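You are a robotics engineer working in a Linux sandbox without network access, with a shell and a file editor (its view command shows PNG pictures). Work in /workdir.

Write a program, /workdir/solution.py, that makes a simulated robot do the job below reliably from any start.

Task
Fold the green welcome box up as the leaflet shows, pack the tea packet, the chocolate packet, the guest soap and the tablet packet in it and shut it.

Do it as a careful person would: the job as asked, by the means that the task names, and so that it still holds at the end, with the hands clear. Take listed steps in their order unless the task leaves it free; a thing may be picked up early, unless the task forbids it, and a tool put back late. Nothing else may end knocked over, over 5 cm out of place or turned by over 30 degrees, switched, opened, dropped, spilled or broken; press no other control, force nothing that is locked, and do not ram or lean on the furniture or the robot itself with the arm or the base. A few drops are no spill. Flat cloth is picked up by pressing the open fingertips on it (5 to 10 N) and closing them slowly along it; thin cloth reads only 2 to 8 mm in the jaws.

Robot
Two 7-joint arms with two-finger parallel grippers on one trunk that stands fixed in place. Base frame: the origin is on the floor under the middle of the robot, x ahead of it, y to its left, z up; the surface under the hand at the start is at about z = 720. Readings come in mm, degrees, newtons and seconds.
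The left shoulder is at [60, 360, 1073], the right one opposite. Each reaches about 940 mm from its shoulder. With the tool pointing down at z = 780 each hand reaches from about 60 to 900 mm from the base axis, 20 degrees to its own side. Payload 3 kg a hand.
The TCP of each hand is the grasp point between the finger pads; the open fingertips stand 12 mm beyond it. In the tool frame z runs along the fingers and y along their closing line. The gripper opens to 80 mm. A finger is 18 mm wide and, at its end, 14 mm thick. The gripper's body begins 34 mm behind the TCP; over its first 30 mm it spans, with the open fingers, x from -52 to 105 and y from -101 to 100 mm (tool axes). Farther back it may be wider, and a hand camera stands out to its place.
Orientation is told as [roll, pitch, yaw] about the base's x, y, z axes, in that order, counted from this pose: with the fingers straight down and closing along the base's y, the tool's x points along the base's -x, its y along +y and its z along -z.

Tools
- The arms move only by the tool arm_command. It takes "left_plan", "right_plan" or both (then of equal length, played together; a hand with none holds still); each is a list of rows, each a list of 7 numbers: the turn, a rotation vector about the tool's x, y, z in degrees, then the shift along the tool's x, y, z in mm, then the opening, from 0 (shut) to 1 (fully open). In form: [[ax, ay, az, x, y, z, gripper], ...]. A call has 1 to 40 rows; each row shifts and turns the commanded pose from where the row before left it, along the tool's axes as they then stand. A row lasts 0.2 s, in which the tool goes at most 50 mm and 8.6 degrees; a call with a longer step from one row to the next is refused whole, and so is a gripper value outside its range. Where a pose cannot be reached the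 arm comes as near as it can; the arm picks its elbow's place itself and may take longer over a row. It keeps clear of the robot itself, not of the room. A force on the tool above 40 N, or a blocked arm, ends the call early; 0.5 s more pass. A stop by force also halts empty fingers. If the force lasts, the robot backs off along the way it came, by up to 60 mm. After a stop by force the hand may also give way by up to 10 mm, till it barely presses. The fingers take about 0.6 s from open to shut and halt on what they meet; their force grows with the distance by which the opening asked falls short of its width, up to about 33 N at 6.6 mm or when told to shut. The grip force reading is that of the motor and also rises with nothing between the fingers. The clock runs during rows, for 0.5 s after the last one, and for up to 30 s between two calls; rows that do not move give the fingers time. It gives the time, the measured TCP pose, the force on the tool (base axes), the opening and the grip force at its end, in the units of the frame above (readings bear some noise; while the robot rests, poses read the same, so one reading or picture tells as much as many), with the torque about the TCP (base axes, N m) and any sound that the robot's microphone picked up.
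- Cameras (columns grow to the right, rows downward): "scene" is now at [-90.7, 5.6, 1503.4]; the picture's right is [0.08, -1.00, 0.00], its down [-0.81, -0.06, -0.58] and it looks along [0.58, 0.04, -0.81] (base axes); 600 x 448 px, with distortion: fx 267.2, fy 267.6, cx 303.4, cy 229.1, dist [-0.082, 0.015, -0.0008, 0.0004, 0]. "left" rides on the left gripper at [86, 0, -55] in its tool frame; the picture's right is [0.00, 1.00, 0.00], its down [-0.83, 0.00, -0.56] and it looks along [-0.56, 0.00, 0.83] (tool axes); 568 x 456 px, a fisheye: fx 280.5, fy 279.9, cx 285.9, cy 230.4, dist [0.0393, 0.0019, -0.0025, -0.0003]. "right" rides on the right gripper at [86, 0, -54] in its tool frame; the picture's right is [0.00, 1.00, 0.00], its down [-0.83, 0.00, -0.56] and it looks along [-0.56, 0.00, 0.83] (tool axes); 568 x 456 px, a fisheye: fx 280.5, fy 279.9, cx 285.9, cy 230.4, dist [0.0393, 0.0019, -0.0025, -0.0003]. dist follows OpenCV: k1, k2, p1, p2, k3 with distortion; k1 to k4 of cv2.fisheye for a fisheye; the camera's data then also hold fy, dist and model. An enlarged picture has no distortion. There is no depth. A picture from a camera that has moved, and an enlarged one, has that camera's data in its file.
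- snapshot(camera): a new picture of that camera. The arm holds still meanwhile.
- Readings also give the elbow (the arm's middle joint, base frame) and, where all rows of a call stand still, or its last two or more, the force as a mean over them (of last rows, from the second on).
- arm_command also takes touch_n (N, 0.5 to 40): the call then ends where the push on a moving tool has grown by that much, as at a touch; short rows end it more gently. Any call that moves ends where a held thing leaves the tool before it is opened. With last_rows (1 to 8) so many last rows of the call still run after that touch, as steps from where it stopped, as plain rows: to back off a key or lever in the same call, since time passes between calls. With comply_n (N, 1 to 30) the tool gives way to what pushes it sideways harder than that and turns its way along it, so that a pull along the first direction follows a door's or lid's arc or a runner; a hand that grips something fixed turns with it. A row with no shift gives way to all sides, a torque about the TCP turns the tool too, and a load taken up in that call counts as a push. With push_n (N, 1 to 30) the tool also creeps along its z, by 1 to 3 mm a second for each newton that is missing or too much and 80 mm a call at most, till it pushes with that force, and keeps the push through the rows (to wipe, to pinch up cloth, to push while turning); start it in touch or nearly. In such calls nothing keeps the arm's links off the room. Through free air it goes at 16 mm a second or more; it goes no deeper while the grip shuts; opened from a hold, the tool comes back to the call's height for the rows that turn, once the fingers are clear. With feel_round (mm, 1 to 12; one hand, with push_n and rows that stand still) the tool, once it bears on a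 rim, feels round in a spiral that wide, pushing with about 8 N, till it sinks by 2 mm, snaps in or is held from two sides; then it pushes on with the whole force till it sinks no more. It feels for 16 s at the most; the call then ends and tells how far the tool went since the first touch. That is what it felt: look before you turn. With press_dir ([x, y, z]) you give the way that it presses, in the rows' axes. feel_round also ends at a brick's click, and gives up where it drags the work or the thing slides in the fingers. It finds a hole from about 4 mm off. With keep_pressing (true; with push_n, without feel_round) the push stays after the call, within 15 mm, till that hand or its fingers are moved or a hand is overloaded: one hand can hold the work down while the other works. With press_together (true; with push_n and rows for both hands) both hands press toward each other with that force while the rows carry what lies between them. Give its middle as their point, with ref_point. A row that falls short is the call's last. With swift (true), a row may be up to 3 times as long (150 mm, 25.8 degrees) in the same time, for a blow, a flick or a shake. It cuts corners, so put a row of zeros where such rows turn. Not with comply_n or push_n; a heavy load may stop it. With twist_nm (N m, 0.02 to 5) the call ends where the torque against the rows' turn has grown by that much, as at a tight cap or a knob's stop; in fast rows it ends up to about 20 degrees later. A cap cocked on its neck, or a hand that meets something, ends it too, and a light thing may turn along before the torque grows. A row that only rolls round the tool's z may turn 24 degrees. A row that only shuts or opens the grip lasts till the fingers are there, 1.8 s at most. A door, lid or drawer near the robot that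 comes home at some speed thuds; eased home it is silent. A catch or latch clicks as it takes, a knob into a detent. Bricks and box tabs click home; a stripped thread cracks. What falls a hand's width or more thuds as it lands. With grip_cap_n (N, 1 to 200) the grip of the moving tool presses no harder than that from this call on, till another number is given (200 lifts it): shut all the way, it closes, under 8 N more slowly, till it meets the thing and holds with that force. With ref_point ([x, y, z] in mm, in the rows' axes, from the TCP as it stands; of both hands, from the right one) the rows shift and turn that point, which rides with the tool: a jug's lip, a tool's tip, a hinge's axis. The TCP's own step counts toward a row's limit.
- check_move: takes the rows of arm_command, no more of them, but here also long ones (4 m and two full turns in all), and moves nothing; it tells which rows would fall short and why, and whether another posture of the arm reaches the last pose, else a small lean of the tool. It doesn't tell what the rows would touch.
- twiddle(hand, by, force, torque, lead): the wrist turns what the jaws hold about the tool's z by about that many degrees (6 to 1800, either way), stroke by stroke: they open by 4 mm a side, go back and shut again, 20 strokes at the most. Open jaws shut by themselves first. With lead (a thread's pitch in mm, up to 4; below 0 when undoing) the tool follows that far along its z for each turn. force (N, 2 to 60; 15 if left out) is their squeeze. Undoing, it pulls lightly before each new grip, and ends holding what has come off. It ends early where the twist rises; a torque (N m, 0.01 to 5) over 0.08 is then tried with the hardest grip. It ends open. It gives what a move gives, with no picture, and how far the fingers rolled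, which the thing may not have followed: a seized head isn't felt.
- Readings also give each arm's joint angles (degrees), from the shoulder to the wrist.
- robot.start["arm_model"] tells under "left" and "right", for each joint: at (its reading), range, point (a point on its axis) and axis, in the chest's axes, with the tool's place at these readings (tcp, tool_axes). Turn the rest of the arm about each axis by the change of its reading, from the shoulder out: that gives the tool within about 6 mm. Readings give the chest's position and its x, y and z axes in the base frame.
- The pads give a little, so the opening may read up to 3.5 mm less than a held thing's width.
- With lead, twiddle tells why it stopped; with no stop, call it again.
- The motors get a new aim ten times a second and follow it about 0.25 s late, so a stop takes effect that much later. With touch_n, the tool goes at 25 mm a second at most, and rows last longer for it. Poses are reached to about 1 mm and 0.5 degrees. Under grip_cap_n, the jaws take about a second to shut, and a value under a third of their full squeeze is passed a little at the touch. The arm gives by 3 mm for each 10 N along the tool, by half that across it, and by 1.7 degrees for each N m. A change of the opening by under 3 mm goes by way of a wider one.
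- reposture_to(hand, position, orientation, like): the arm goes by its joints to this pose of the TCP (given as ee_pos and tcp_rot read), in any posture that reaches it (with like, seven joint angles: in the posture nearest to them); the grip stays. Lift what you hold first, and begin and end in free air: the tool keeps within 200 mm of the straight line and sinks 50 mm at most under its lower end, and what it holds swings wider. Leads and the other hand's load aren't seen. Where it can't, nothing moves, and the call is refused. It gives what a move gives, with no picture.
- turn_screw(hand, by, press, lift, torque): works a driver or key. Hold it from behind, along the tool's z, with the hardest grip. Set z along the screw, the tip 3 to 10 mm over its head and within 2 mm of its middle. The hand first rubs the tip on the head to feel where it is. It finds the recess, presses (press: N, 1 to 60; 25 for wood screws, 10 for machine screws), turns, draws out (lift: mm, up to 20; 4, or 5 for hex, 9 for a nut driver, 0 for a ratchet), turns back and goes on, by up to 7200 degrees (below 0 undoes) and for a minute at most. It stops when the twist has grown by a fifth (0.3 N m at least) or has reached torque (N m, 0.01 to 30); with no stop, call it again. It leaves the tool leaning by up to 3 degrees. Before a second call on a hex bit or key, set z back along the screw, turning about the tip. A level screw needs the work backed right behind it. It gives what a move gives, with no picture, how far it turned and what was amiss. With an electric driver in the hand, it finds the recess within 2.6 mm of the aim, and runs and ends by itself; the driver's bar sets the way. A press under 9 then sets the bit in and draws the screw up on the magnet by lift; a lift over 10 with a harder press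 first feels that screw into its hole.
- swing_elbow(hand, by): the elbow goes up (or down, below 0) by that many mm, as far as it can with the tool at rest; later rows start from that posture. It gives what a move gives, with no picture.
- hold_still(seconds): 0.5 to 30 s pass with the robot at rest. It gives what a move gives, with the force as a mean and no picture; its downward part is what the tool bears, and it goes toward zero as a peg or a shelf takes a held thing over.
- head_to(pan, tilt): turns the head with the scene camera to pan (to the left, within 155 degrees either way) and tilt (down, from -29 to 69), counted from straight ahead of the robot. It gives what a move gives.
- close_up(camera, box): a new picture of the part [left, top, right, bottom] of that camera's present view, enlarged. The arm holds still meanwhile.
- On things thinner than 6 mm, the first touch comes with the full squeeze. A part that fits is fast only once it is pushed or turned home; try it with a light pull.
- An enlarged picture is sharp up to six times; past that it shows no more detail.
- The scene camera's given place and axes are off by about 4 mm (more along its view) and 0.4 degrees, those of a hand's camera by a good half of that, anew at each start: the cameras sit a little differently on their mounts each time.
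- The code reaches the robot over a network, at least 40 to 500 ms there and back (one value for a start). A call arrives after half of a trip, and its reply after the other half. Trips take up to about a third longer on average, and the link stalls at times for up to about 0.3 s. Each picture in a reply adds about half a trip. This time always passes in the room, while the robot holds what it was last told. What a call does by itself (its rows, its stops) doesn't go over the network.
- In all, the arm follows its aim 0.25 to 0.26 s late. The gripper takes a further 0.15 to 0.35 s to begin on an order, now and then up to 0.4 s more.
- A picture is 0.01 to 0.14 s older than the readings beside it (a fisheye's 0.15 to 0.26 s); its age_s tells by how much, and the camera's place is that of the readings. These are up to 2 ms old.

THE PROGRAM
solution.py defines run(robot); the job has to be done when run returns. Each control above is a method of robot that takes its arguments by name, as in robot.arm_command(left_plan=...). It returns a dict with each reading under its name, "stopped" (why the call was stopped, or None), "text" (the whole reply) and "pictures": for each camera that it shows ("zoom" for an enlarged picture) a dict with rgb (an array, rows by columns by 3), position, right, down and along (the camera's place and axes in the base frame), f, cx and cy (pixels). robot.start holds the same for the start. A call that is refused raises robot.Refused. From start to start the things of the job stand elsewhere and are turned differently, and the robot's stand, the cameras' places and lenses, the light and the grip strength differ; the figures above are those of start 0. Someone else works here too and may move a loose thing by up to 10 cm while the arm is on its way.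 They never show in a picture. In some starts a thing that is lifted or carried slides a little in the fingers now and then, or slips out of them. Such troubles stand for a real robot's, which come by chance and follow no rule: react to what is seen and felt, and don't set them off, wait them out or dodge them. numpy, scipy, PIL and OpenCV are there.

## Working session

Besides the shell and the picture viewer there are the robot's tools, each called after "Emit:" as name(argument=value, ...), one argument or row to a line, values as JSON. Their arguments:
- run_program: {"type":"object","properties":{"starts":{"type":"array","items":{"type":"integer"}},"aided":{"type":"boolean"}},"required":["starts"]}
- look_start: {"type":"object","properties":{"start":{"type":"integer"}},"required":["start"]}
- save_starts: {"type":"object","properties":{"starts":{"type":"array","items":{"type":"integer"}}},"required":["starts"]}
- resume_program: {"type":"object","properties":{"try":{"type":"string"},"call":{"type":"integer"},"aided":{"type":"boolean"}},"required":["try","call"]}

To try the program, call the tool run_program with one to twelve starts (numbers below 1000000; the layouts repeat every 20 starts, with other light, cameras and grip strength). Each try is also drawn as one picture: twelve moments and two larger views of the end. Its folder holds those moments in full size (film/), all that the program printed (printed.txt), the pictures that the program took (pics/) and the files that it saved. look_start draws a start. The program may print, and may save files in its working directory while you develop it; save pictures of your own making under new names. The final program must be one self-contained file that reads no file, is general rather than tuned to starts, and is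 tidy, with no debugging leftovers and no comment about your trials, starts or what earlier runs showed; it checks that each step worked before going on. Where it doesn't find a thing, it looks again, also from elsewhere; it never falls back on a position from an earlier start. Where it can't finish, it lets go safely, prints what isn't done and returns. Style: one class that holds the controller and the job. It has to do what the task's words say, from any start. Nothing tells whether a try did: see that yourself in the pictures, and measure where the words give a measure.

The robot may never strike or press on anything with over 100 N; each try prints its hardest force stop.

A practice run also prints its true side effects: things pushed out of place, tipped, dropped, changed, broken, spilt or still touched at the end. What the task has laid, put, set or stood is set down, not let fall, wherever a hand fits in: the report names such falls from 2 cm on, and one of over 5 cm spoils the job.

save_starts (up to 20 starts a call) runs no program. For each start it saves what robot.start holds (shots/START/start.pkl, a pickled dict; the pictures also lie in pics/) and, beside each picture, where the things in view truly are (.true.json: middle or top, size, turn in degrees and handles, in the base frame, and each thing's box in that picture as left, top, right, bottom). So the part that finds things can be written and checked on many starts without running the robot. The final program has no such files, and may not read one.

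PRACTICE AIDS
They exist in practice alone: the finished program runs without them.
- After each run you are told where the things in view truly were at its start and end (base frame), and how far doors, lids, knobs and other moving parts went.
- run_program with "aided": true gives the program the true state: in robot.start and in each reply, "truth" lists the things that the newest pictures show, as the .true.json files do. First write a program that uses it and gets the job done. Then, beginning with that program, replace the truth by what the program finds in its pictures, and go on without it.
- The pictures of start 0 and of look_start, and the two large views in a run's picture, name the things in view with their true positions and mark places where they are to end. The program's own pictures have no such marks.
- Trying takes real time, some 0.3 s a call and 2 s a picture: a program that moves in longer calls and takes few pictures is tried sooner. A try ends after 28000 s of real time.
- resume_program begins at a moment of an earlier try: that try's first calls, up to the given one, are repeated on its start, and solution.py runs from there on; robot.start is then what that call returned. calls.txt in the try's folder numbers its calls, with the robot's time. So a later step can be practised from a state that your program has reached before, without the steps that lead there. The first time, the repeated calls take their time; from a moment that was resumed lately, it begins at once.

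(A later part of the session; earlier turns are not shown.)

Emit:
run_program(
  starts=[102,104,105,106,109,111,113,114,115,117],
  aided=false,
)

```text
start 102: the program ran to its end; ended at 1169 s after 528 calls; force stops 3, the hardest at 40 N; side effects: none; picture: runs/098_start102/film.png
truly, at the start (base frame, mm): green welcome box middle [381.0, 96.0, 721.0], turned -106.0 degrees; tea packet middle [498.0, 412.0, 731.0], turned 168.0 degrees; green welcome box inside top [385.0, 95.0, 723.0], turned -106.0 degrees; chocolate packet middle [720.0, 414.0, 728.0], turned -51.0 degrees; guest soap middle [502.0, -192.0, 729.0], turned 30.0 degrees; tablet packet middle [526.0, -271.0, 729.0], turned 15.0 degrees; green welcome box left inner wall middle [435.0, 282.0, 721.0], turned to 0.0 degrees (shut 90.0, open 0.0); green welcome box left wall top middle [426.0, 251.0, 721.0], turned to 0.0 degrees (shut 90.0, open 0.0); green welcome box left outer wall middle [417.0, 219.0, 721.0], turned to -0.0 degrees (shut 90.0, open 0.0); green welcome box left back ear middle [496.0, 188.0, 721.0], turned to 0.0 degrees (shut 90.0, open 0.0); welcome box leaflet middle [794.0, -136.0, 853.0], turned -86.0 degrees; green welcome box left lid wing middle [576.0, 153.0, 721.0], turned to 0.0 degrees (shut 90.0, open 0.0); green welcome box left front ear middle [333.0, 235.0, 721.0], turned to -0.0 degrees (shut 90.0, open 0.0); green welcome box right lid wing middle [516.0, -56.0, 721.0], turned to 0.0 degrees (shut 90.0, open 0.0); green welcome box tuck flap middle [622.0, 27.0, 721.0], turned to -0.0 degrees (shut 90.0, open 0.0); green welcome box back wall middle [464.0, 72.0, 721.0], turned to -0.0 degrees (shut 90.0, open 0.0)
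truly, at the end (base frame, mm): green welcome box middle [491.0, 0.0, 721.0], turned -90.0 degrees; tea packet middle [492.0, 35.0, 734.0], turned -175.0 degrees; green welcome box inside top [495.0, 0.0, 723.0], turned -90.0 degrees; chocolate packet middle [492.0, 42.0, 753.0], turned 0.0 degrees; guest soap middle [490.0, -36.0, 732.0], turned -2.0 degrees; tablet packet middle [490.0, -40.0, 751.0], turned -1.0 degrees; green welcome box left wall top middle [490.0, 96.0, 781.0], turned to 88.5 degrees (shut 90.0, open 0.0); green welcome box right wall top middle [491.0, -95.0, 781.0], turned to 88.2 degrees (shut 90.0, open 0.0); green welcome box left outer wall middle [490.0, 99.0, 751.0], turned to 89.5 degrees (shut 90.0, open 0.0); green welcome box right outer wall middle [491.0, -98.0, 751.0], turned to 89.5 degrees (shut 90.0, open 0.0); green welcome box left lid wing middle [491.0, 88.0, 758.0], turned to 88.9 degrees (shut 90.0, open 0.0); green welcome box right lid wing middle [491.0, -87.0, 758.0], turned to 88.9 degrees (shut 90.0, open 0.0); green welcome box left front ear middle [459.0, 96.0, 750.0], turned to 89.5 degrees (shut 90.0, open 0.0); green welcome box right front ear middle [459.0, -95.0, 750.0], turned to 89.5 degrees (shut 90.0, open 0.0); green welcome box left inner wall middle [490.0, 92.0, 752.0], turned to 90.8 degrees (shut 90.0, open 0.0); green welcome box right inner wall middle [491.0, -91.0, 752.0], turned to 91.1 degrees (shut 90.0, open 0.0)
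truly, parts that move: green welcome box left inner wall turns from 90 (shut) to 0 (open) degrees: 0 at the start, 0 to 108.7 on the way, 90.8 at the end; green welcome box left wall top turns from 90 (shut) to 0 (open) degrees: 0 at the start, -0.5 to 99.2 on the way, 88.5 at the end; green welcome box left outer wall turns from 90 (shut) to 0 (open) degrees: -0 at the start, -0 to 97.8 on the way, 89.5 at the end; green welcome box left back ear turns from 90 (shut) to 0 (open) degrees: 0 at the start, -1.4 to 135.5 on the way, 89.5 at the end; green welcome box left lid wing turns from 90 (shut) to 0 (open) degrees: 0 at the start, -1.5 to 131 on the way, 88.9 at the end; green welcome box left front ear turns from 90 (shut) to 0 (open) degrees: -0 at the start, -0 to 132.2 on the way, 89.5 at the end; green welcome box right lid wing turns from 90 (shut) to 0 (open) degrees: 0 at the start, 0 to 132.1 on the way, 88.9 at the end; green welcome box tuck flap turns from 90 (shut) to 0 (open) degrees: -0 at the start, -0 to 105.1 on the way, 89.2 at the end
Trouble while trying to lift the front edge: stopped in row 2 (right hand): the force on the tool passed its limit at 40 N (the readings are from after the stop); the commanded pose is now the measured one
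Trouble while trying to pack the tablet packet: the tablet packet slipped out of the fingers
The box is folded, packed and shut.

start 104: the program ran to its end; ended at 1047 s after 441 calls; force stops 5, the hardest at 46 N; side effects: none; picture: runs/098_start104/film.png
truly, at the start (base frame, mm): green welcome box middle [476.0, -34.0, 721.0], turned -92.0 degrees; tea packet middle [737.0, 201.0, 731.0], turned 171.0 degrees; green welcome box inside top [480.0, -34.0, 723.0], turned -92.0 degrees; chocolate packet middle [468.0, 261.0, 728.0], turned 173.0 degrees; guest soap middle [642.0, -229.0, 729.0], turned -175.0 degrees; tablet packet middle [617.0, -404.0, 729.0], turned -101.0 degrees; green welcome box left lid wing middle [651.0, 70.0, 721.0], turned to 0.0 degrees (shut 90.0, open 0.0); green welcome box left back ear middle [565.0, 84.0, 721.0], turned to 0.0 degrees (shut 90.0, open 0.0); green welcome box left inner wall middle [482.0, 159.0, 721.0], turned to -0.0 degrees (shut 90.0, open 0.0); green welcome box left wall top middle [481.0, 127.0, 721.0], turned to -0.0 degrees (shut 90.0, open 0.0); green welcome box left outer wall middle [480.0, 94.0, 721.0], turned to -0.0 degrees (shut 90.0, open 0.0); green welcome box right inner wall middle [470.0, -227.0, 721.0], turned to -0.0 degrees (shut 90.0, open 0.0); green welcome box right wall top middle [471.0, -194.0, 721.0], turned to -0.0 degrees (shut 90.0, open 0.0); green welcome box right outer wall middle [472.0, -162.0, 721.0], turned to -0.0 degrees (shut 90.0, open 0.0); green welcome box right back ear middle [557.0, -156.0, 721.0], turned to 0.0 degrees (shut 90.0, open 0.0); green welcome box lid middle [647.0, -39.0, 721.0], turned to -0.0 degrees (shut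 90.0, open 0.0)
truly, at the end (base frame, mm): green welcome box middle [509.0, 3.0, 721.0], turned -90.0 degrees; tea packet middle [736.0, 334.0, 731.0], turned -180.0 degrees; green welcome box inside top [513.0, 3.0, 723.0], turned -90.0 degrees; chocolate packet middle [466.0, 335.0, 728.0], turned -180.0 degrees; guest soap middle [525.0, -334.0, 729.0], turned -180.0 degrees; tablet packet middle [617.0, -404.0, 729.0], turned -101.0 degrees; green welcome box left inner wall middle [508.0, 168.0, 789.0], turned to 1.0 degrees (shut 90.0, open 0.0); green welcome box right inner wall middle [510.0, -125.0, 804.0], turned to 3.7 degrees (shut 90.0, open 0.0); green welcome box left lid wing middle [583.0, 112.0, 835.0], turned to -1.3 degrees (shut 90.0, open 0.0); green welcome box right lid wing middle [585.0, -105.0, 835.0], turned to -1.4 degrees (shut 90.0, open 0.0); green welcome box left wall top middle [508.0, 146.0, 766.0], turned to 0.9 degrees (shut 90.0, open 0.0); green welcome box right wall top middle [510.0, -130.0, 772.0], turned to 43.5 degrees (shut 90.0, open 0.0); green welcome box left front ear middle [468.0, 104.0, 755.0], turned to 75.5 degrees (shut 90.0, open 0.0); green welcome box left outer wall middle [508.0, 122.0, 743.0], turned to 45.1 degrees (shut 90.0, open 0.0); green welcome box right front ear middle [470.0, -98.0, 755.0], turned to 76.4 degrees (shut 90.0, open 0.0); green welcome box right outer wall middle [510.0, -113.0, 745.0], turned to 53.0 degrees (shut 90.0, open 0.0)
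truly, parts that move: green welcome box left lid wing turns from 90 (shut) to 0 (open) degrees: 0 at the start, -1.5 to 0 on the way, -1.3 at the end; green welcome box left back ear turns from 90 (shut) to 0 (open) degrees: 0 at the start, -1.1 to 137.1 on the way, 78.2 at the end; green welcome box left inner wall turns from 90 (shut) to 0 (open) degrees: -0 at the start, -0 to 7.9 on the way, 1 at the end; green welcome box left wall top turns from 90 (shut) to 0 (open) degrees: -0 at the start, -0.5 to 12.8 on the way, 0.9 at the end; green welcome box left outer wall turns from 90 (shut) to 0 (open) degrees: -0 at the start, -0 to 101.2 on the way, 45.1 at the end; green welcome box right inner wall turns from 90 (shut) to 0 (open) degrees: -0 at the start, -0 to 15.6 on the way, 3.7 at the end; green welcome box right wall top turns from 90 (shut) to 0 (open) degrees: -0 at the start, -0.7 to 80.3 on the way, 43.5 at the end; green welcome box right outer wall turns from 90 (shut) to 0 (open) degrees: -0 at the start, -0.1 to 99.2 on the way, 53 at the end
Trouble while trying to roll in the right wall: stopped in row 7 (right hand): the force on the tool passed its limit at 40 N (the readings are from after the stop); the commanded pose is now the measured one
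Trouble while trying to roll in the right wall: stopped in row 7 (right hand): the force on the tool passed its limit at 45 N (the readings are from after the stop); the commanded pose is now the measured one
Trouble while trying to roll in the right wall: stopped in row 8 (right hand): the force on the tool passed its limit at 40 N (the readings are from after the stop); the commanded pose is now the measured one
Trouble while trying to roll in the right wall: stopped in row 7 (right hand): the force on the tool passed its limit at 46 N (the readings are from after the stop); the commanded pose is now the measured one
Trouble while trying to roll in the right wall: stopped in row 8 (right hand): the force on the tool passed its limit at 42 N (the readings are from after the stop); the commanded pose is now the measured one
Not done: roll in the right wall, roll in the left wall, pack the tea packet, pack the chocolate packet, pack the guest soap, pack the tablet packet, fold the flap, fold the left wing, fold the right wing, lower the lid, shut the lid

start 105: the program ran to its end; ended at 1336 s after 533 calls; force stops 0; side effects: none; picture: runs/098_start105/film.png
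truly, at the start (base frame, mm): green welcome box middle [442.0, 71.0, 721.0], turned -75.0 degrees; tea packet middle [597.0, 322.0, 731.0], turned -56.0 degrees; green welcome box inside top [446.0, 72.0, 723.0], turned -75.0 degrees; chocolate packet middle [723.0, 311.0, 728.0], turned 63.0 degrees; guest soap middle [610.0, -280.0, 729.0], turned 101.0 degrees; tablet packet middle [581.0, -174.0, 729.0], turned 103.0 degrees; green welcome box left lid wing middle [579.0, 220.0, 721.0], turned to 0.0 degrees (shut 90.0, open 0.0); green welcome box left back ear middle [492.0, 209.0, 721.0], turned to 0.0 degrees (shut 90.0, open 0.0); green welcome box left inner wall middle [392.0, 257.0, 721.0], turned to 0.0 degrees (shut 90.0, open 0.0); green welcome box left wall top middle [400.0, 226.0, 721.0], turned to 0.0 degrees (shut 90.0, open 0.0); green welcome box left outer wall middle [409.0, 194.0, 721.0], turned to -0.0 degrees (shut 90.0, open 0.0); green welcome box lid middle [607.0, 115.0, 721.0], turned to -0.0 degrees (shut 90.0, open 0.0); green welcome box back wall middle [525.0, 93.0, 721.0], turned to -0.0 degrees (shut 90.0, open 0.0); green welcome box tuck flap middle [684.0, 136.0, 721.0], turned to -0.0 degrees (shut 90.0, open 0.0); green welcome box left front ear middle [329.0, 164.0, 721.0], turned to -0.0 degrees (shut 90.0, open 0.0); green welcome box right inner wall middle [492.0, -116.0, 721.0], turned to 0.0 degrees (shut 90.0, open 0.0)
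truly, at the end (base frame, mm): green welcome box middle [512.0, 2.0, 721.0], turned -91.0 degrees; tea packet middle [510.0, 36.0, 734.0], turned -1.0 degrees; green welcome box inside top [516.0, 2.0, 723.0], turned -91.0 degrees; chocolate packet middle [511.0, 40.0, 753.0], turned -179.0 degrees; guest soap middle [507.0, -35.0, 732.0], turned -1.0 degrees; tablet packet middle [507.0, -39.0, 751.0], turned 0.0 degrees; green welcome box left wall top middle [515.0, 97.0, 781.0], turned to 89.6 degrees (shut 90.0, open 0.0); green welcome box right wall top middle [510.0, -94.0, 781.0], turned to 89.0 degrees (shut 90.0, open 0.0); green welcome box left front ear middle [483.0, 97.0, 750.0], turned to 89.5 degrees (shut 90.0, open 0.0); green welcome box left outer wall middle [515.0, 100.0, 751.0], turned to 89.5 degrees (shut 90.0, open 0.0); green welcome box left lid wing middle [515.0, 89.0, 758.0], turned to 88.9 degrees (shut 90.0, open 0.0); green welcome box right outer wall middle [510.0, -97.0, 751.0], turned to 89.5 degrees (shut 90.0, open 0.0); green welcome box right front ear middle [479.0, -93.0, 750.0], turned to 89.5 degrees (shut 90.0, open 0.0); green welcome box left inner wall middle [514.0, 93.0, 752.0], turned to 89.7 degrees (shut 90.0, open 0.0); green welcome box right lid wing middle [511.0, -86.0, 758.0], turned to 88.9 degrees (shut 90.0, open 0.0); green welcome box right inner wall middle [510.0, -90.0, 752.0], turned to 90.3 degrees (shut 90.0, open 0.0)
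truly, parts that move: green welcome box left lid wing turns from 90 (shut) to 0 (open) degrees: 0 at the start, -1.4 to 121.9 on the way, 88.9 at the end; green welcome box left back ear turns from 90 (shut) to 0 (open) degrees: 0 at the start, -1.2 to 134.3 on the way, 89.5 at the end; green welcome box left inner wall turns from 90 (shut) to 0 (open) degrees: 0 at the start, 0 to 100.2 on the way, 89.7 at the end; green welcome box left wall top turns from 90 (shut) to 0 (open) degrees: 0 at the start, -0.6 to 98.5 on the way, 89.6 at the end; green welcome box left outer wall turns from 90 (shut) to 0 (open) degrees: -0 at the start, -0 to 99.3 on the way, 89.5 at the end; green welcome box lid turns from 90 (shut) to 0 (open) degrees: -0 at the start, -0 to 90.2 on the way, 90.2 at the end; green welcome box back wall turns from 90 (shut) to 0 (open) degrees: -0 at the start, -0 to 90.8 on the way, 90.8 at the end; green welcome box tuck flap turns from 90 (shut) to 0 (open) degrees: -0 at the start, -2.3 to 104.7 on the way, 89.4 at the end
The box is folded, packed and shut.

start 106: the program ran to its end; ended at 1111 s after 498 calls; force stops 0; side effects: none; picture: runs/098_start106/film.png
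truly, at the start (base frame, mm): green welcome box middle [438.0, 25.0, 721.0], turned -97.0 degrees; tea packet middle [692.0, 171.0, 731.0], turned -146.0 degrees; green welcome box inside top [442.0, 24.0, 723.0], turned -97.0 degrees; chocolate packet middle [473.0, 399.0, 728.0], turned -131.0 degrees; guest soap middle [496.0, -296.0, 729.0], turned -28.0 degrees; tablet packet middle [620.0, -210.0, 729.0], turned -171.0 degrees; green welcome box right back ear middle [507.0, -104.0, 721.0], turned to 0.0 degrees (shut 90.0, open 0.0); green welcome box right inner wall middle [414.0, -167.0, 721.0], turned to 0.0 degrees (shut 90.0, open 0.0); green welcome box right wall top middle [418.0, -135.0, 721.0], turned to 0.0 degrees (shut 90.0, open 0.0); green welcome box right lid wing middle [595.0, -104.0, 721.0], turned to 0.0 degrees (shut 90.0, open 0.0); green welcome box left inner wall middle [461.0, 217.0, 721.0], turned to 0.0 degrees (shut 90.0, open 0.0); green welcome box right outer wall middle [422.0, -102.0, 721.0], turned to -0.0 degrees (shut 90.0, open 0.0); green welcome box left back ear middle [536.0, 134.0, 721.0], turned to 0.0 degrees (shut 90.0, open 0.0); green welcome box left wall top middle [457.0, 184.0, 721.0], turned to 0.0 degrees (shut 90.0, open 0.0); green welcome box left lid wing middle [621.0, 112.0, 721.0], turned to 0.0 degrees (shut 90.0, open 0.0); green welcome box left outer wall middle [453.0, 152.0, 721.0], turned to -0.0 degrees (shut 90.0, open 0.0)
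truly, at the end (base frame, mm): green welcome box middle [509.0, -1.0, 721.0], turned -91.0 degrees; tea packet middle [508.0, 30.0, 734.0], turned 179.0 degrees; green welcome box inside top [513.0, -1.0, 723.0], turned -91.0 degrees; chocolate packet middle [505.0, 37.0, 753.0], turned -180.0 degrees; guest soap middle [504.0, -38.0, 732.0], turned -3.0 degrees; tablet packet middle [505.0, -42.0, 751.0], turned 179.0 degrees; green welcome box right wall top middle [507.0, -96.0, 781.0], turned to 86.7 degrees (shut 90.0, open 0.0); green welcome box left wall top middle [511.0, 94.0, 781.0], turned to 88.2 degrees (shut 90.0, open 0.0); green welcome box right outer wall middle [507.0, -99.0, 751.0], turned to 89.5 degrees (shut 90.0, open 0.0); green welcome box right front ear middle [475.0, -95.0, 750.0], turned to 89.5 degrees (shut 90.0, open 0.0); green welcome box left outer wall middle [511.0, 98.0, 751.0], turned to 89.5 degrees (shut 90.0, open 0.0); green welcome box left front ear middle [478.0, 95.0, 750.0], turned to 89.5 degrees (shut 90.0, open 0.0); green welcome box right lid wing middle [508.0, -88.0, 756.0], turned to 89.0 degrees (shut 90.0, open 0.0); green welcome box left lid wing middle [511.0, 87.0, 757.0], turned to 89.0 degrees (shut 90.0, open 0.0); green welcome box right inner wall middle [507.0, -92.0, 752.0], turned to 92.6 degrees (shut 90.0, open 0.0); green welcome box left inner wall middle [511.0, 91.0, 752.0], turned to 91.1 degrees (shut 90.0, open 0.0)
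truly, parts that move: green welcome box right back ear turns from 90 (shut) to 0 (open) degrees: 0 at the start, -4.1 to 135.5 on the way, 89.5 at the end; green welcome box right inner wall turns from 90 (shut) to 0 (open) degrees: 0 at the start, 0 to 109.2 on the way, 92.6 at the end; green welcome box right wall top turns from 90 (shut) to 0 (open) degrees: 0 at the start, -0.7 to 99 on the way, 86.7 at the end; green welcome box right lid wing turns from 90 (shut) to 0 (open) degrees: 0 at the start, 0 to 135.3 on the way, 89 at the end; green welcome box left inner wall turns from 90 (shut) to 0 (open) degrees: 0 at the start, 0 to 106.8 on the way, 91.1 at the end; green welcome box right outer wall turns from 90 (shut) to 0 (open) degrees: -0 at the start, -0.5 to 99.4 on the way, 89.5 at the end; green welcome box left back ear turns from 90 (shut) to 0 (open) degrees: 0 at the start, -1.1 to 136 on the way, 89.5 at the end; green welcome box left wall top turns from 90 (shut) to 0 (open) degrees: 0 at the start, -0.6 to 99.2 on the way, 88.2 at the end
The box is folded, packed and shut.

start 109: the program ran to its end; ended at 1255 s after 539 calls; force stops 2, the hardest at 40 N; side effects: none; picture: runs/098_start109/film.png
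truly, at the start (base frame, mm): green welcome box middle [434.0, -92.0, 721.0], turned -86.0 degrees; tea packet middle [526.0, 177.0, 731.0], turned 147.0 degrees; green welcome box inside top [438.0, -91.0, 723.0], turned -86.0 degrees; chocolate packet middle [458.0, 288.0, 728.0], turned -129.0 degrees; guest soap middle [690.0, -287.0, 729.0], turned -161.0 degrees; tablet packet middle [594.0, -333.0, 729.0], turned -96.0 degrees; green welcome box right back ear middle [528.0, -205.0, 721.0], turned to 0.0 degrees (shut 90.0, open 0.0); green welcome box left lid wing middle [597.0, 30.0, 721.0], turned to 0.0 degrees (shut 90.0, open 0.0); green welcome box right lid wing middle [613.0, -187.0, 721.0], turned to 0.0 degrees (shut 90.0, open 0.0); green welcome box right inner wall middle [449.0, -284.0, 721.0], turned to 0.0 degrees (shut 90.0, open 0.0); green welcome box right wall top middle [446.0, -252.0, 721.0], turned to 0.0 degrees (shut 90.0, open 0.0); green welcome box right outer wall middle [444.0, -219.0, 721.0], turned to -0.0 degrees (shut 90.0, open 0.0); green welcome box left back ear middle [509.0, 34.0, 721.0], turned to 0.0 degrees (shut 90.0, open 0.0); green welcome box tuck flap middle [685.0, -73.0, 721.0], turned to -0.0 degrees (shut 90.0, open 0.0); green welcome box lid middle [604.0, -79.0, 721.0], turned to -0.0 degrees (shut 90.0, open 0.0); green welcome box back wall middle [520.0, -85.0, 721.0], turned to -0.0 degrees (shut 90.0, open 0.0)
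truly, at the end (base frame, mm): green welcome box middle [510.0, 1.0, 721.0], turned -91.0 degrees; tea packet middle [506.0, 33.0, 734.0], turned -178.0 degrees; green welcome box inside top [514.0, 1.0, 723.0], turned -91.0 degrees; chocolate packet middle [509.0, 38.0, 753.0], turned 176.0 degrees; guest soap middle [510.0, -38.0, 732.0], turned 179.0 degrees; tablet packet middle [506.0, -41.0, 751.0], turned 179.0 degrees; green welcome box left wall top middle [512.0, 96.0, 781.0], turned to 88.6 degrees (shut 90.0, open 0.0); green welcome box right wall top middle [508.0, -95.0, 781.0], turned to 89.1 degrees (shut 90.0, open 0.0); green welcome box left outer wall middle [512.0, 99.0, 751.0], turned to 89.5 degrees (shut 90.0, open 0.0); green welcome box right outer wall middle [508.0, -98.0, 751.0], turned to 89.5 degrees (shut 90.0, open 0.0); green welcome box left lid wing middle [512.0, 88.0, 758.0], turned to 88.9 degrees (shut 90.0, open 0.0); green welcome box right lid wing middle [508.0, -87.0, 758.0], turned to 88.9 degrees (shut 90.0, open 0.0); green welcome box left inner wall middle [512.0, 92.0, 752.0], turned to 90.7 degrees (shut 90.0, open 0.0); green welcome box right inner wall middle [508.0, -91.0, 752.0], turned to 90.3 degrees (shut 90.0, open 0.0); green welcome box right back ear middle [539.0, -95.0, 749.0], turned to 89.5 degrees (shut 90.0, open 0.0); green welcome box left back ear middle [543.0, 95.0, 749.0], turned to 89.5 degrees (shut 90.0, open 0.0)
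truly, parts that move: green welcome box right back ear turns from 90 (shut) to 0 (open) degrees: 0 at the start, -3.5 to 134.6 on the way, 89.5 at the end; green welcome box left lid wing turns from 90 (shut) to 0 (open) degrees: 0 at the start, -1.3 to 130 on the way, 88.9 at the end; green welcome box right lid wing turns from 90 (shut) to 0 (open) degrees: 0 at the start, 0 to 127.7 on the way, 88.9 at the end; green welcome box right inner wall turns from 90 (shut) to 0 (open) degrees: 0 at the start, 0 to 108.9 on the way, 90.3 at the end; green welcome box right wall top turns from 90 (shut) to 0 (open) degrees: 0 at the start, -0.6 to 99.2 on the way, 89.1 at the end; green welcome box right outer wall turns from 90 (shut) to 0 (open) degrees: -0 at the start, -0.3 to 98.8 on the way, 89.5 at the end; green welcome box left back ear turns from 90 (shut) to 0 (open) degrees: 0 at the start, -1.2 to 135.7 on the way, 89.5 at the end; green welcome box tuck flap turns from 90 (shut) to 0 (open) degrees: -0 at the start, -3.6 to 107.4 on the way, 89.6 at the end
Trouble while trying to roll in the left wall: stopped in row 3 (left hand): the force on the tool passed its limit at 40 N (the readings are from after the stop); the commanded pose is now the measured one
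The box is folded, packed and shut.

start 111: the program ran to its end; ended at 1254 s after 496 calls; force stops 0; side effects: none; picture: runs/098_start111/film.png
truly, at the start (base frame, mm): green welcome box middle [443.0, 59.0, 721.0], turned -69.0 degrees; tea packet middle [682.0, 323.0, 731.0], turned -108.0 degrees; green welcome box inside top [446.0, 60.0, 723.0], turned -69.0 degrees; chocolate packet middle [568.0, 380.0, 728.0], turned 99.0 degrees; guest soap middle [658.0, -321.0, 729.0], turned -31.0 degrees; tablet packet middle [426.0, -278.0, 729.0], turned -104.0 degrees; green welcome box left lid wing middle [562.0, 222.0, 721.0], turned to 0.0 degrees (shut 90.0, open 0.0); green welcome box left back ear middle [478.0, 201.0, 721.0], turned to 0.0 degrees (shut 90.0, open 0.0); green welcome box right inner wall middle [513.0, -121.0, 721.0], turned to 0.0 degrees (shut 90.0, open 0.0); green welcome box right wall top middle [501.0, -91.0, 721.0], turned to 0.0 degrees (shut 90.0, open 0.0); green welcome box lid middle [601.0, 121.0, 721.0], turned to -0.0 degrees (shut 90.0, open 0.0); green welcome box left wall top middle [384.0, 209.0, 721.0], turned to 0.0 degrees (shut 90.0, open 0.0); green welcome box left outer wall middle [396.0, 178.0, 721.0], turned to -0.0 degrees (shut 90.0, open 0.0); green welcome box left inner wall middle [372.0, 239.0, 721.0], turned to 0.0 degrees (shut 90.0, open 0.0); green welcome box back wall middle [523.0, 90.0, 721.0], turned to -0.0 degrees (shut 90.0, open 0.0); green welcome box right outer wall middle [489.0, -60.0, 721.0], turned to -0.0 degrees (shut 90.0, open 0.0)
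truly, at the end (base frame, mm): green welcome box middle [512.0, 0.0, 721.0], turned -90.0 degrees; tea packet middle [515.0, 34.0, 734.0], turned 0.0 degrees; green welcome box inside top [516.0, 0.0, 723.0], turned -90.0 degrees; chocolate packet middle [515.0, 37.0, 753.0], turned 180.0 degrees; guest soap middle [505.0, -36.0, 732.0], turned 1.0 degrees; tablet packet middle [504.0, -39.0, 751.0], turned -179.0 degrees; green welcome box right wall top middle [513.0, -95.0, 781.0], turned to 87.0 degrees (shut 90.0, open 0.0); green welcome box left wall top middle [512.0, 95.0, 781.0], turned to 88.4 degrees (shut 90.0, open 0.0); green welcome box right outer wall middle [513.0, -99.0, 751.0], turned to 89.5 degrees (shut 90.0, open 0.0); green welcome box left outer wall middle [512.0, 98.0, 751.0], turned to 89.5 degrees (shut 90.0, open 0.0); green welcome box right front ear middle [481.0, -95.0, 750.0], turned to 89.5 degrees (shut 90.0, open 0.0); green welcome box left front ear middle [480.0, 95.0, 750.0], turned to 89.5 degrees (shut 90.0, open 0.0); green welcome box right lid wing middle [513.0, -88.0, 758.0], turned to 88.9 degrees (shut 90.0, open 0.0); green welcome box left lid wing middle [512.0, 87.0, 758.0], turned to 88.9 degrees (shut 90.0, open 0.0); green welcome box right inner wall middle [513.0, -92.0, 752.0], turned to 92.3 degrees (shut 90.0, open 0.0); green welcome box left inner wall middle [512.0, 91.0, 752.0], turned to 90.9 degrees (shut 90.0, open 0.0)
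truly, parts that move: green welcome box left lid wing turns from 90 (shut) to 0 (open) degrees: 0 at the start, -1.3 to 131.8 on the way, 88.9 at the end; green welcome box left back ear turns from 90 (shut) to 0 (open) degrees: 0 at the start, -1.1 to 134.2 on the way, 89.5 at the end; green welcome box right inner wall turns from 90 (shut) to 0 (open) degrees: 0 at the start, 0 to 109.1 on the way, 92.3 at the end; green welcome box right wall top turns from 90 (shut) to 0 (open) degrees: 0 at the start, -0.7 to 99.6 on the way, 87 at the end; green welcome box lid turns from 90 (shut) to 0 (open) degrees: -0 at the start, -0 to 90.1 on the way, 90.1 at the end; green welcome box left wall top turns from 90 (shut) to 0 (open) degrees: 0 at the start, -0.5 to 99.6 on the way, 88.4 at the end; green welcome box left outer wall turns from 90 (shut) to 0 (open) degrees: -0 at the start, -0 to 99.1 on the way, 89.5 at the end; green welcome box left inner wall turns from 90 (shut) to 0 (open) degrees: 0 at the start, 0 to 104.1 on the way, 90.9 at the end
The box is folded, packed and shut.

start 113: the program ran to its end; ended at 1195 s after 501 calls; force stops 0; side effects: none; picture: runs/098_start113/film.png
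truly, at the start (base frame, mm): green welcome box middle [448.0, -16.0, 721.0], turned -67.0 degrees; tea packet middle [810.0, 327.0, 731.0], turned 42.0 degrees; green welcome box inside top [452.0, -15.0, 723.0], turned -67.0 degrees; chocolate packet middle [525.0, 257.0, 728.0], turned -111.0 degrees; guest soap middle [423.0, -284.0, 729.0], turned 25.0 degrees; tablet packet middle [655.0, -161.0, 729.0], turned 167.0 degrees; green welcome box right inner wall middle [523.0, -194.0, 721.0], turned to 0.0 degrees (shut 90.0, open 0.0); green welcome box right wall top middle [511.0, -165.0, 721.0], turned to 0.0 degrees (shut 90.0, open 0.0); green welcome box right outer wall middle [498.0, -134.0, 721.0], turned to -0.0 degrees (shut 90.0, open 0.0); green welcome box right front ear middle [417.0, -160.0, 721.0], turned to -0.0 degrees (shut 90.0, open 0.0); green welcome box right back ear middle [573.0, -94.0, 721.0], turned to 0.0 degrees (shut 90.0, open 0.0); green welcome box left lid wing middle [564.0, 150.0, 721.0], turned to 0.0 degrees (shut 90.0, open 0.0); green welcome box front wall middle [369.0, -50.0, 721.0], turned to 0.0 degrees (shut 90.0, open 0.0); green welcome box right lid wing middle [648.0, -50.0, 721.0], turned to 0.0 degrees (shut 90.0, open 0.0); green welcome box left back ear middle [480.0, 127.0, 721.0], turned to 0.0 degrees (shut 90.0, open 0.0); green welcome box tuck flap middle [680.0, 81.0, 721.0], turned to -0.0 degrees (shut 90.0, open 0.0)
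truly, at the end (base frame, mm): green welcome box middle [512.0, 1.0, 721.0], turned -91.0 degrees; tea packet middle [511.0, 34.0, 734.0], turned 0.0 degrees; green welcome box inside top [516.0, 1.0, 723.0], turned -91.0 degrees; chocolate packet middle [513.0, 37.0, 753.0], turned -1.0 degrees; guest soap middle [509.0, -38.0, 732.0], turned 0.0 degrees; tablet packet middle [511.0, -39.0, 751.0], turned 179.0 degrees; green welcome box left wall top middle [513.0, 96.0, 781.0], turned to 88.6 degrees (shut 90.0, open 0.0); green welcome box right wall top middle [512.0, -95.0, 781.0], turned to 88.9 degrees (shut 90.0, open 0.0); green welcome box left outer wall middle [513.0, 99.0, 751.0], turned to 89.5 degrees (shut 90.0, open 0.0); green welcome box right outer wall middle [512.0, -98.0, 751.0], turned to 89.5 degrees (shut 90.0, open 0.0); green welcome box left front ear middle [482.0, 96.0, 750.0], turned to 89.5 degrees (shut 90.0, open 0.0); green welcome box right front ear middle [480.0, -94.0, 750.0], turned to 89.5 degrees (shut 90.0, open 0.0); green welcome box left lid wing middle [514.0, 88.0, 758.0], turned to 88.9 degrees (shut 90.0, open 0.0); green welcome box right lid wing middle [512.0, -87.0, 758.0], turned to 88.9 degrees (shut 90.0, open 0.0); green welcome box left inner wall middle [513.0, 92.0, 752.0], turned to 90.7 degrees (shut 90.0, open 0.0); green welcome box right inner wall middle [512.0, -91.0, 752.0], turned to 90.4 degrees (shut 90.0, open 0.0)
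truly, parts that move: green welcome box right inner wall turns from 90 (shut) to 0 (open) degrees: 0 at the start, 0 to 102.5 on the way, 90.4 at the end; green welcome box right wall top turns from 90 (shut) to 0 (open) degrees: 0 at the start, -0.6 to 97.8 on the way, 88.9 at the end; green welcome box right outer wall turns from 90 (shut) to 0 (open) degrees: -0 at the start, -0.1 to 100.1 on the way, 89.5 at the end; green welcome box right front ear turns from 90 (shut) to 0 (open) degrees: -0 at the start, -0 to 133.4 on the way, 89.5 at the end; green welcome box right back ear turns from 90 (shut) to 0 (open) degrees: 0 at the start, -4.4 to 135.4 on the way, 89.5 at the end; green welcome box left lid wing turns from 90 (shut) to 0 (open) degrees: 0 at the start, -1.3 to 135.2 on the way, 88.9 at the end; green welcome box front wall turns from 90 (shut) to 0 (open) degrees: 0 at the start, 0 to 131.1 on the way, 89.6 at the end; green welcome box right lid wing turns from 90 (shut) to 0 (open) degrees: 0 at the start, 0 to 129.6 on the way, 88.9 at the end
The box is folded, packed and shut.

start 114: the program ran to its end; ended at 1160 s after 520 calls; force stops 2, the hardest at 40 N; side effects: none; picture: runs/098_start114/film.png
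truly, at the start (base frame, mm): green welcome box middle [552.0, 18.0, 721.0], turned 144.0 degrees; tea packet middle [598.0, 398.0, 731.0], turned 12.0 degrees; green welcome box inside top [549.0, 14.0, 723.0], turned 144.0 degrees; chocolate packet middle [641.0, 224.0, 728.0], turned -158.0 degrees; guest soap middle [625.0, -278.0, 729.0], turned 164.0 degrees; tablet packet middle [633.0, -381.0, 729.0], turned 102.0 degrees; green welcome box left lid wing middle [539.0, -185.0, 721.0], turned to 0.0 degrees (shut 90.0, open 0.0); green welcome box tuck flap middle [404.0, -185.0, 721.0], turned to -0.0 degrees (shut 90.0, open 0.0); green welcome box left back ear middle [599.0, -121.0, 721.0], turned to 0.0 degrees (shut 90.0, open 0.0); green welcome box lid middle [451.0, -120.0, 721.0], turned to -0.0 degrees (shut 90.0, open 0.0); green welcome box right front ear middle [505.0, 157.0, 721.0], turned to -0.0 degrees (shut 90.0, open 0.0); green welcome box back wall middle [501.0, -52.0, 721.0], turned to -0.0 degrees (shut 90.0, open 0.0); green welcome box left outer wall middle [655.0, -58.0, 721.0], turned to -0.0 degrees (shut 90.0, open 0.0); green welcome box left wall top middle [682.0, -77.0, 721.0], turned to 0.0 degrees (shut 90.0, open 0.0); green welcome box left inner wall middle [708.0, -96.0, 721.0], turned to 0.0 degrees (shut 90.0, open 0.0); green welcome box front wall middle [602.0, 87.0, 721.0], turned to 0.0 degrees (shut 90.0, open 0.0)
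truly, at the end (base frame, mm): green welcome box middle [507.0, 2.0, 721.0], turned -91.0 degrees; tea packet middle [598.0, 398.0, 731.0], turned 12.0 degrees; green welcome box inside top [511.0, 2.0, 723.0], turned -91.0 degrees; chocolate packet middle [701.0, 336.0, 728.0], turned 178.0 degrees; guest soap middle [536.0, -336.0, 729.0], turned 180.0 degrees; tablet packet middle [633.0, -381.0, 729.0], turned 102.0 degrees; green welcome box left inner wall middle [509.0, 169.0, 787.0], turned to 0.8 degrees (shut 90.0, open 0.0); green welcome box left lid wing middle [587.0, 110.0, 834.0], turned to -1.4 degrees (shut 90.0, open 0.0); green welcome box right lid wing middle [584.0, -107.0, 834.0], turned to 0.0 degrees (shut 90.0, open 0.0); green welcome box left wall top middle [509.0, 146.0, 764.0], turned to 0.8 degrees (shut 90.0, open 0.0); green welcome box right wall top middle [505.0, -131.0, 773.0], turned to 36.4 degrees (shut 90.0, open 0.0); green welcome box right inner wall middle [506.0, -103.0, 784.0], turned to 73.7 degrees (shut 90.0, open 0.0); green welcome box left front ear middle [467.0, 104.0, 755.0], turned to 74.5 degrees (shut 90.0, open 0.0); green welcome box left outer wall middle [509.0, 122.0, 742.0], turned to 42.9 degrees (shut 90.0, open 0.0); green welcome box right front ear middle [465.0, -98.0, 755.0], turned to 75.8 degrees (shut 90.0, open 0.0); green welcome box right outer wall middle [506.0, -114.0, 745.0], turned to 53.6 degrees (shut 90.0, open 0.0)
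truly, parts that move: green welcome box left lid wing turns from 90 (shut) to 0 (open) degrees: 0 at the start, -1.8 to 0.1 on the way, -1.4 at the end; green welcome box tuck flap turns from 90 (shut) to 0 (open) degrees: -0 at the start, -0 to 4.5 on the way, 1.2 at the end; green welcome box left back ear turns from 90 (shut) to 0 (open) degrees: 0 at the start, -1.1 to 136.2 on the way, 85.5 at the end; green welcome box lid turns from 90 (shut) to 0 (open) degrees: -0 at the start, -0 to 16.5 on the way, 3.5 at the end; green welcome box right front ear turns from 90 (shut) to 0 (open) degrees: -0 at the start, -0 to 131.3 on the way, 75.8 at the end; green welcome box back wall turns from 90 (shut) to 0 (open) degrees: -0 at the start, -0.3 to 89.8 on the way, 77.6 at the end; green welcome box left outer wall turns from 90 (shut) to 0 (open) degrees: -0 at the start, -0 to 99.8 on the way, 42.9 at the end; green welcome box left wall top turns from 90 (shut) to 0 (open) degrees: 0 at the start, -0.5 to 12.9 on the way, 0.8 at the end
Trouble while trying to make room: stopped in row 10 (right hand): the force on the tool passed its limit at 40 N (the readings are from after the stop); the commanded pose is now the measured one
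Not done: roll in the right wall, roll in the left wall, pack the tea packet, pack the chocolate packet, pack the guest soap, pack the tablet packet, fold the flap, fold the left wing, fold the right wing, lower the lid, shut the lid

start 115: the program ran to its end; ended at 1207 s after 527 calls; force stops 0; side effects: none; picture: runs/098_start115/film.png
truly, at the start (base frame, mm): green welcome box middle [410.0, 65.0, 721.0], turned -116.0 degrees; tea packet middle [461.0, 333.0, 731.0], turned 80.0 degrees; green welcome box inside top [414.0, 63.0, 723.0], turned -116.0 degrees; chocolate packet middle [666.0, 268.0, 728.0], turned 15.0 degrees; guest soap middle [597.0, -244.0, 729.0], turned 63.0 degrees; tablet packet middle [660.0, -127.0, 729.0], turned -139.0 degrees; green welcome box left inner wall middle [495.0, 238.0, 721.0], turned to 0.0 degrees (shut 90.0, open 0.0); green welcome box right lid wing middle [516.0, -108.0, 721.0], turned to 0.0 degrees (shut 90.0, open 0.0); green welcome box left wall top middle [481.0, 209.0, 721.0], turned to 0.0 degrees (shut 90.0, open 0.0); green welcome box left outer wall middle [467.0, 180.0, 721.0], turned to -0.0 degrees (shut 90.0, open 0.0); green welcome box tuck flap middle [636.0, -46.0, 721.0], turned to -0.0 degrees (shut 90.0, open 0.0); green welcome box left back ear middle [539.0, 135.0, 721.0], turned to 0.0 degrees (shut 90.0, open 0.0); green welcome box right back ear middle [433.0, -80.0, 721.0], turned to 0.0 degrees (shut 90.0, open 0.0); green welcome box left front ear middle [387.0, 210.0, 721.0], turned to -0.0 degrees (shut 90.0, open 0.0); green welcome box lid middle [563.0, -10.0, 721.0], turned to -0.0 degrees (shut 90.0, open 0.0); green welcome box left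 lid wing middle [612.0, 87.0, 721.0], turned to 0.0 degrees (shut 90.0, open 0.0)
truly, at the end (base frame, mm): green welcome box middle [510.0, -1.0, 721.0], turned -90.0 degrees; tea packet middle [504.0, 33.0, 734.0], turned -177.0 degrees; green welcome box inside top [514.0, -1.0, 723.0], turned -90.0 degrees; chocolate packet middle [504.0, 36.0, 753.0], turned -1.0 degrees; guest soap middle [512.0, -39.0, 732.0], turned 0.0 degrees; tablet packet middle [512.0, -41.0, 751.0], turned -179.0 degrees; green welcome box right wall top middle [510.0, -96.0, 781.0], turned to 88.8 degrees (shut 90.0, open 0.0); green welcome box left wall top middle [511.0, 95.0, 781.0], turned to 88.5 degrees (shut 90.0, open 0.0); green welcome box right outer wall middle [510.0, -99.0, 751.0], turned to 89.5 degrees (shut 90.0, open 0.0); green welcome box left outer wall middle [511.0, 98.0, 751.0], turned to 89.5 degrees (shut 90.0, open 0.0); green welcome box right front ear middle [479.0, -96.0, 750.0], turned to 89.5 degrees (shut 90.0, open 0.0); green welcome box left front ear middle [479.0, 95.0, 750.0], turned to 89.5 degrees (shut 90.0, open 0.0); green welcome box right lid wing middle [511.0, -88.0, 758.0], turned to 88.9 degrees (shut 90.0, open 0.0); green welcome box left lid wing middle [512.0, 87.0, 758.0], turned to 88.9 degrees (shut 90.0, open 0.0); green welcome box right inner wall middle [510.0, -92.0, 752.0], turned to 90.5 degrees (shut 90.0, open 0.0); green welcome box left inner wall middle [511.0, 91.0, 752.0], turned to 90.8 degrees (shut 90.0, open 0.0)
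truly, parts that move: green welcome box left inner wall turns from 90 (shut) to 0 (open) degrees: 0 at the start, 0 to 107 on the way, 90.8 at the end; green welcome box right lid wing turns from 90 (shut) to 0 (open) degrees: 0 at the start, 0 to 136.6 on the way, 88.9 at the end; green welcome box left wall top turns from 90 (shut) to 0 (open) degrees: 0 at the start, -0.5 to 99.8 on the way, 88.5 at the end; green welcome box left outer wall turns from 90 (shut) to 0 (open) degrees: -0 at the start, -0 to 100.3 on the way, 89.5 at the end; green welcome box tuck flap turns from 90 (shut) to 0 (open) degrees: -0 at the start, -1.1 to 105.7 on the way, 88.6 at the end; green welcome box left back ear turns from 90 (shut) to 0 (open) degrees: 0 at the start, -1.4 to 135.4 on the way, 89.5 at the end; green welcome box right back ear turns from 90 (shut) to 0 (open) degrees: 0 at the start, -1.7 to 135.9 on the way, 89.5 at the end; green welcome box left front ear turns from 90 (shut) to 0 (open) degrees: -0 at the start, -0 to 132.6 on the way, 89.5 at the end
The box is folded, packed and shut.

start 117: the program ran to its end; ended at 1136 s after 523 calls; force stops 0; side effects: none; picture: runs/098_start117/film.png
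truly, at the start (base frame, mm): green welcome box middle [399.0, -21.0, 721.0], turned -125.0 degrees; tea packet middle [759.0, 87.0, 731.0], turned -25.0 degrees; green welcome box inside top [402.0, -23.0, 723.0], turned -125.0 degrees; chocolate packet middle [570.0, 213.0, 728.0], turned 15.0 degrees; guest soap middle [357.0, -351.0, 729.0], turned -148.0 degrees; tablet packet middle [610.0, -309.0, 729.0], turned -149.0 degrees; green welcome box right lid wing middle [478.0, -208.0, 721.0], turned to 0.0 degrees (shut 90.0, open 0.0); green welcome box right back ear middle [401.0, -168.0, 721.0], turned to 0.0 degrees (shut 90.0, open 0.0); green welcome box lid middle [539.0, -118.0, 721.0], turned to -0.0 degrees (shut 90.0, open 0.0); green welcome box tuck flap middle [606.0, -164.0, 721.0], turned to -0.0 degrees (shut 90.0, open 0.0); green welcome box right wall top middle [308.0, -154.0, 721.0], turned to 0.0 degrees (shut 90.0, open 0.0); green welcome box right inner wall middle [289.0, -180.0, 721.0], turned to 0.0 degrees (shut 90.0, open 0.0); green welcome box right outer wall middle [326.0, -127.0, 721.0], turned to -0.0 degrees (shut 90.0, open 0.0); green welcome box back wall middle [470.0, -70.0, 721.0], turned to -0.0 degrees (shut 90.0, open 0.0); green welcome box left inner wall middle [509.0, 138.0, 721.0], turned to 0.0 degrees (shut 90.0, open 0.0); green welcome box left wall top middle [490.0, 111.0, 721.0], turned to 0.0 degrees (shut 90.0, open 0.0)
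truly, at the end (base frame, mm): green welcome box middle [513.0, 0.0, 721.0], turned -90.0 degrees; tea packet middle [499.0, 32.0, 734.0], turned 1.0 degrees; green welcome box inside top [517.0, 0.0, 723.0], turned -90.0 degrees; chocolate packet middle [514.0, 36.0, 753.0], turned 0.0 degrees; guest soap middle [512.0, -38.0, 732.0], turned -180.0 degrees; tablet packet middle [513.0, -40.0, 751.0], turned 180.0 degrees; green welcome box right wall top middle [512.0, -96.0, 781.0], turned to 88.5 degrees (shut 90.0, open 0.0); green welcome box left wall top middle [513.0, 95.0, 781.0], turned to 89.2 degrees (shut 90.0, open 0.0); green welcome box right outer wall middle [512.0, -99.0, 751.0], turned to 89.5 degrees (shut 90.0, open 0.0); green welcome box right front ear middle [480.0, -95.0, 750.0], turned to 89.5 degrees (shut 90.0, open 0.0); green welcome box left outer wall middle [513.0, 98.0, 751.0], turned to 89.5 degrees (shut 90.0, open 0.0); green welcome box left front ear middle [481.0, 95.0, 750.0], turned to 89.5 degrees (shut 90.0, open 0.0); green welcome box right lid wing middle [512.0, -88.0, 758.0], turned to 88.9 degrees (shut 90.0, open 0.0); green welcome box left lid wing middle [513.0, 87.0, 758.0], turned to 88.9 degrees (shut 90.0, open 0.0); green welcome box right inner wall middle [512.0, -92.0, 752.0], turned to 90.8 degrees (shut 90.0, open 0.0); green welcome box left inner wall middle [513.0, 91.0, 752.0], turned to 90.2 degrees (shut 90.0, open 0.0)
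truly, parts that move: green welcome box right lid wing turns from 90 (shut) to 0 (open) degrees: 0 at the start, 0 to 129.5 on the way, 88.9 at the end; green welcome box right back ear turns from 90 (shut) to 0 (open) degrees: 0 at the start, -4 to 137.2 on the way, 89.5 at the end; green welcome box lid turns from 90 (shut) to 0 (open) degrees: -0 at the start, -0 to 89.9 on the way, 89.9 at the end; green welcome box tuck flap turns from 90 (shut) to 0 (open) degrees: -0 at the start, -3.5 to 106.7 on the way, 89.7 at the end; green welcome box right wall top turns from 90 (shut) to 0 (open) degrees: 0 at the start, -0.7 to 99.6 on the way, 88.5 at the end; green welcome box right inner wall turns from 90 (shut) to 0 (open) degrees: 0 at the start, 0 to 107.1 on the way, 90.8 at the end; green welcome box right outer wall turns from 90 (shut) to 0 (open) degrees: -0 at the start, -0.1 to 98.4 on the way, 89.5 at the end; green welcome box back wall turns from 90 (shut) to 0 (open) degrees: -0 at the start, -0 to 91.1 on the way, 91.1 at the end
The box is folded, packed and shut.
```

```bash
cd /workdir/runs; for d in 098_*; do echo "## $d"; cut -c1-170 $d/printed.txt; done
```

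```text
## 098_start102
Trouble while trying to lift the front edge: stopped in row 2 (right hand): the force on the tool passed its limit at 40 N (the readings are from after the stop); the com
Trouble while trying to pack the tablet packet: the tablet packet slipped out of the fingers
The box is folded, packed and shut.
## 098_start104
Trouble while trying to roll in the right wall: stopped in row 7 (right hand): the force on the tool passed its limit at 40 N (the readings are from after the stop); the 
Trouble while trying to roll in the right wall: stopped in row 7 (right hand): the force on the tool passed its limit at 45 N (the readings are from after the stop); the 
Trouble while trying to roll in the right wall: stopped in row 8 (right hand): the force on the tool passed its limit at 40 N (the readings are from after the stop); the 
Trouble while trying to roll in the right wall: stopped in row 7 (right hand): the force on the tool passed its limit at 46 N (the readings are from after the stop); the 
Trouble while trying to roll in the right wall: stopped in row 8 (right hand): the force on the tool passed its limit at 42 N (the readings are from after the stop); the 
Not done: roll in the right wall, roll in the left wall, pack the tea packet, pack the chocolate packet, pack the guest soap, pack the tablet packet, fold the flap, fold 
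## 098_start105
The box is folded, packed and shut.
## 098_start106
The box is folded, packed and shut.
## 098_start109
Trouble while trying to roll in the left wall: stopped in row 3 (left hand): the force on the tool passed its limit at 40 N (the readings are from after the stop); the co
The box is folded, packed and shut.
## 098_start111
The box is folded, packed and shut.
## 098_start113
The box is folded, packed and shut.
## 098_start114
Trouble while trying to make room: stopped in row 10 (right hand): the force on the tool passed its limit at 40 N (the readings are from after the stop); the commanded po
Not done: roll in the right wall, roll in the left wall, pack the tea packet, pack the chocolate packet, pack the guest soap, pack the tablet packet, fold the flap, fold 
## 098_start115
The box is folded, packed and shut.
## 098_start117
The box is folded, packed and shut.
```

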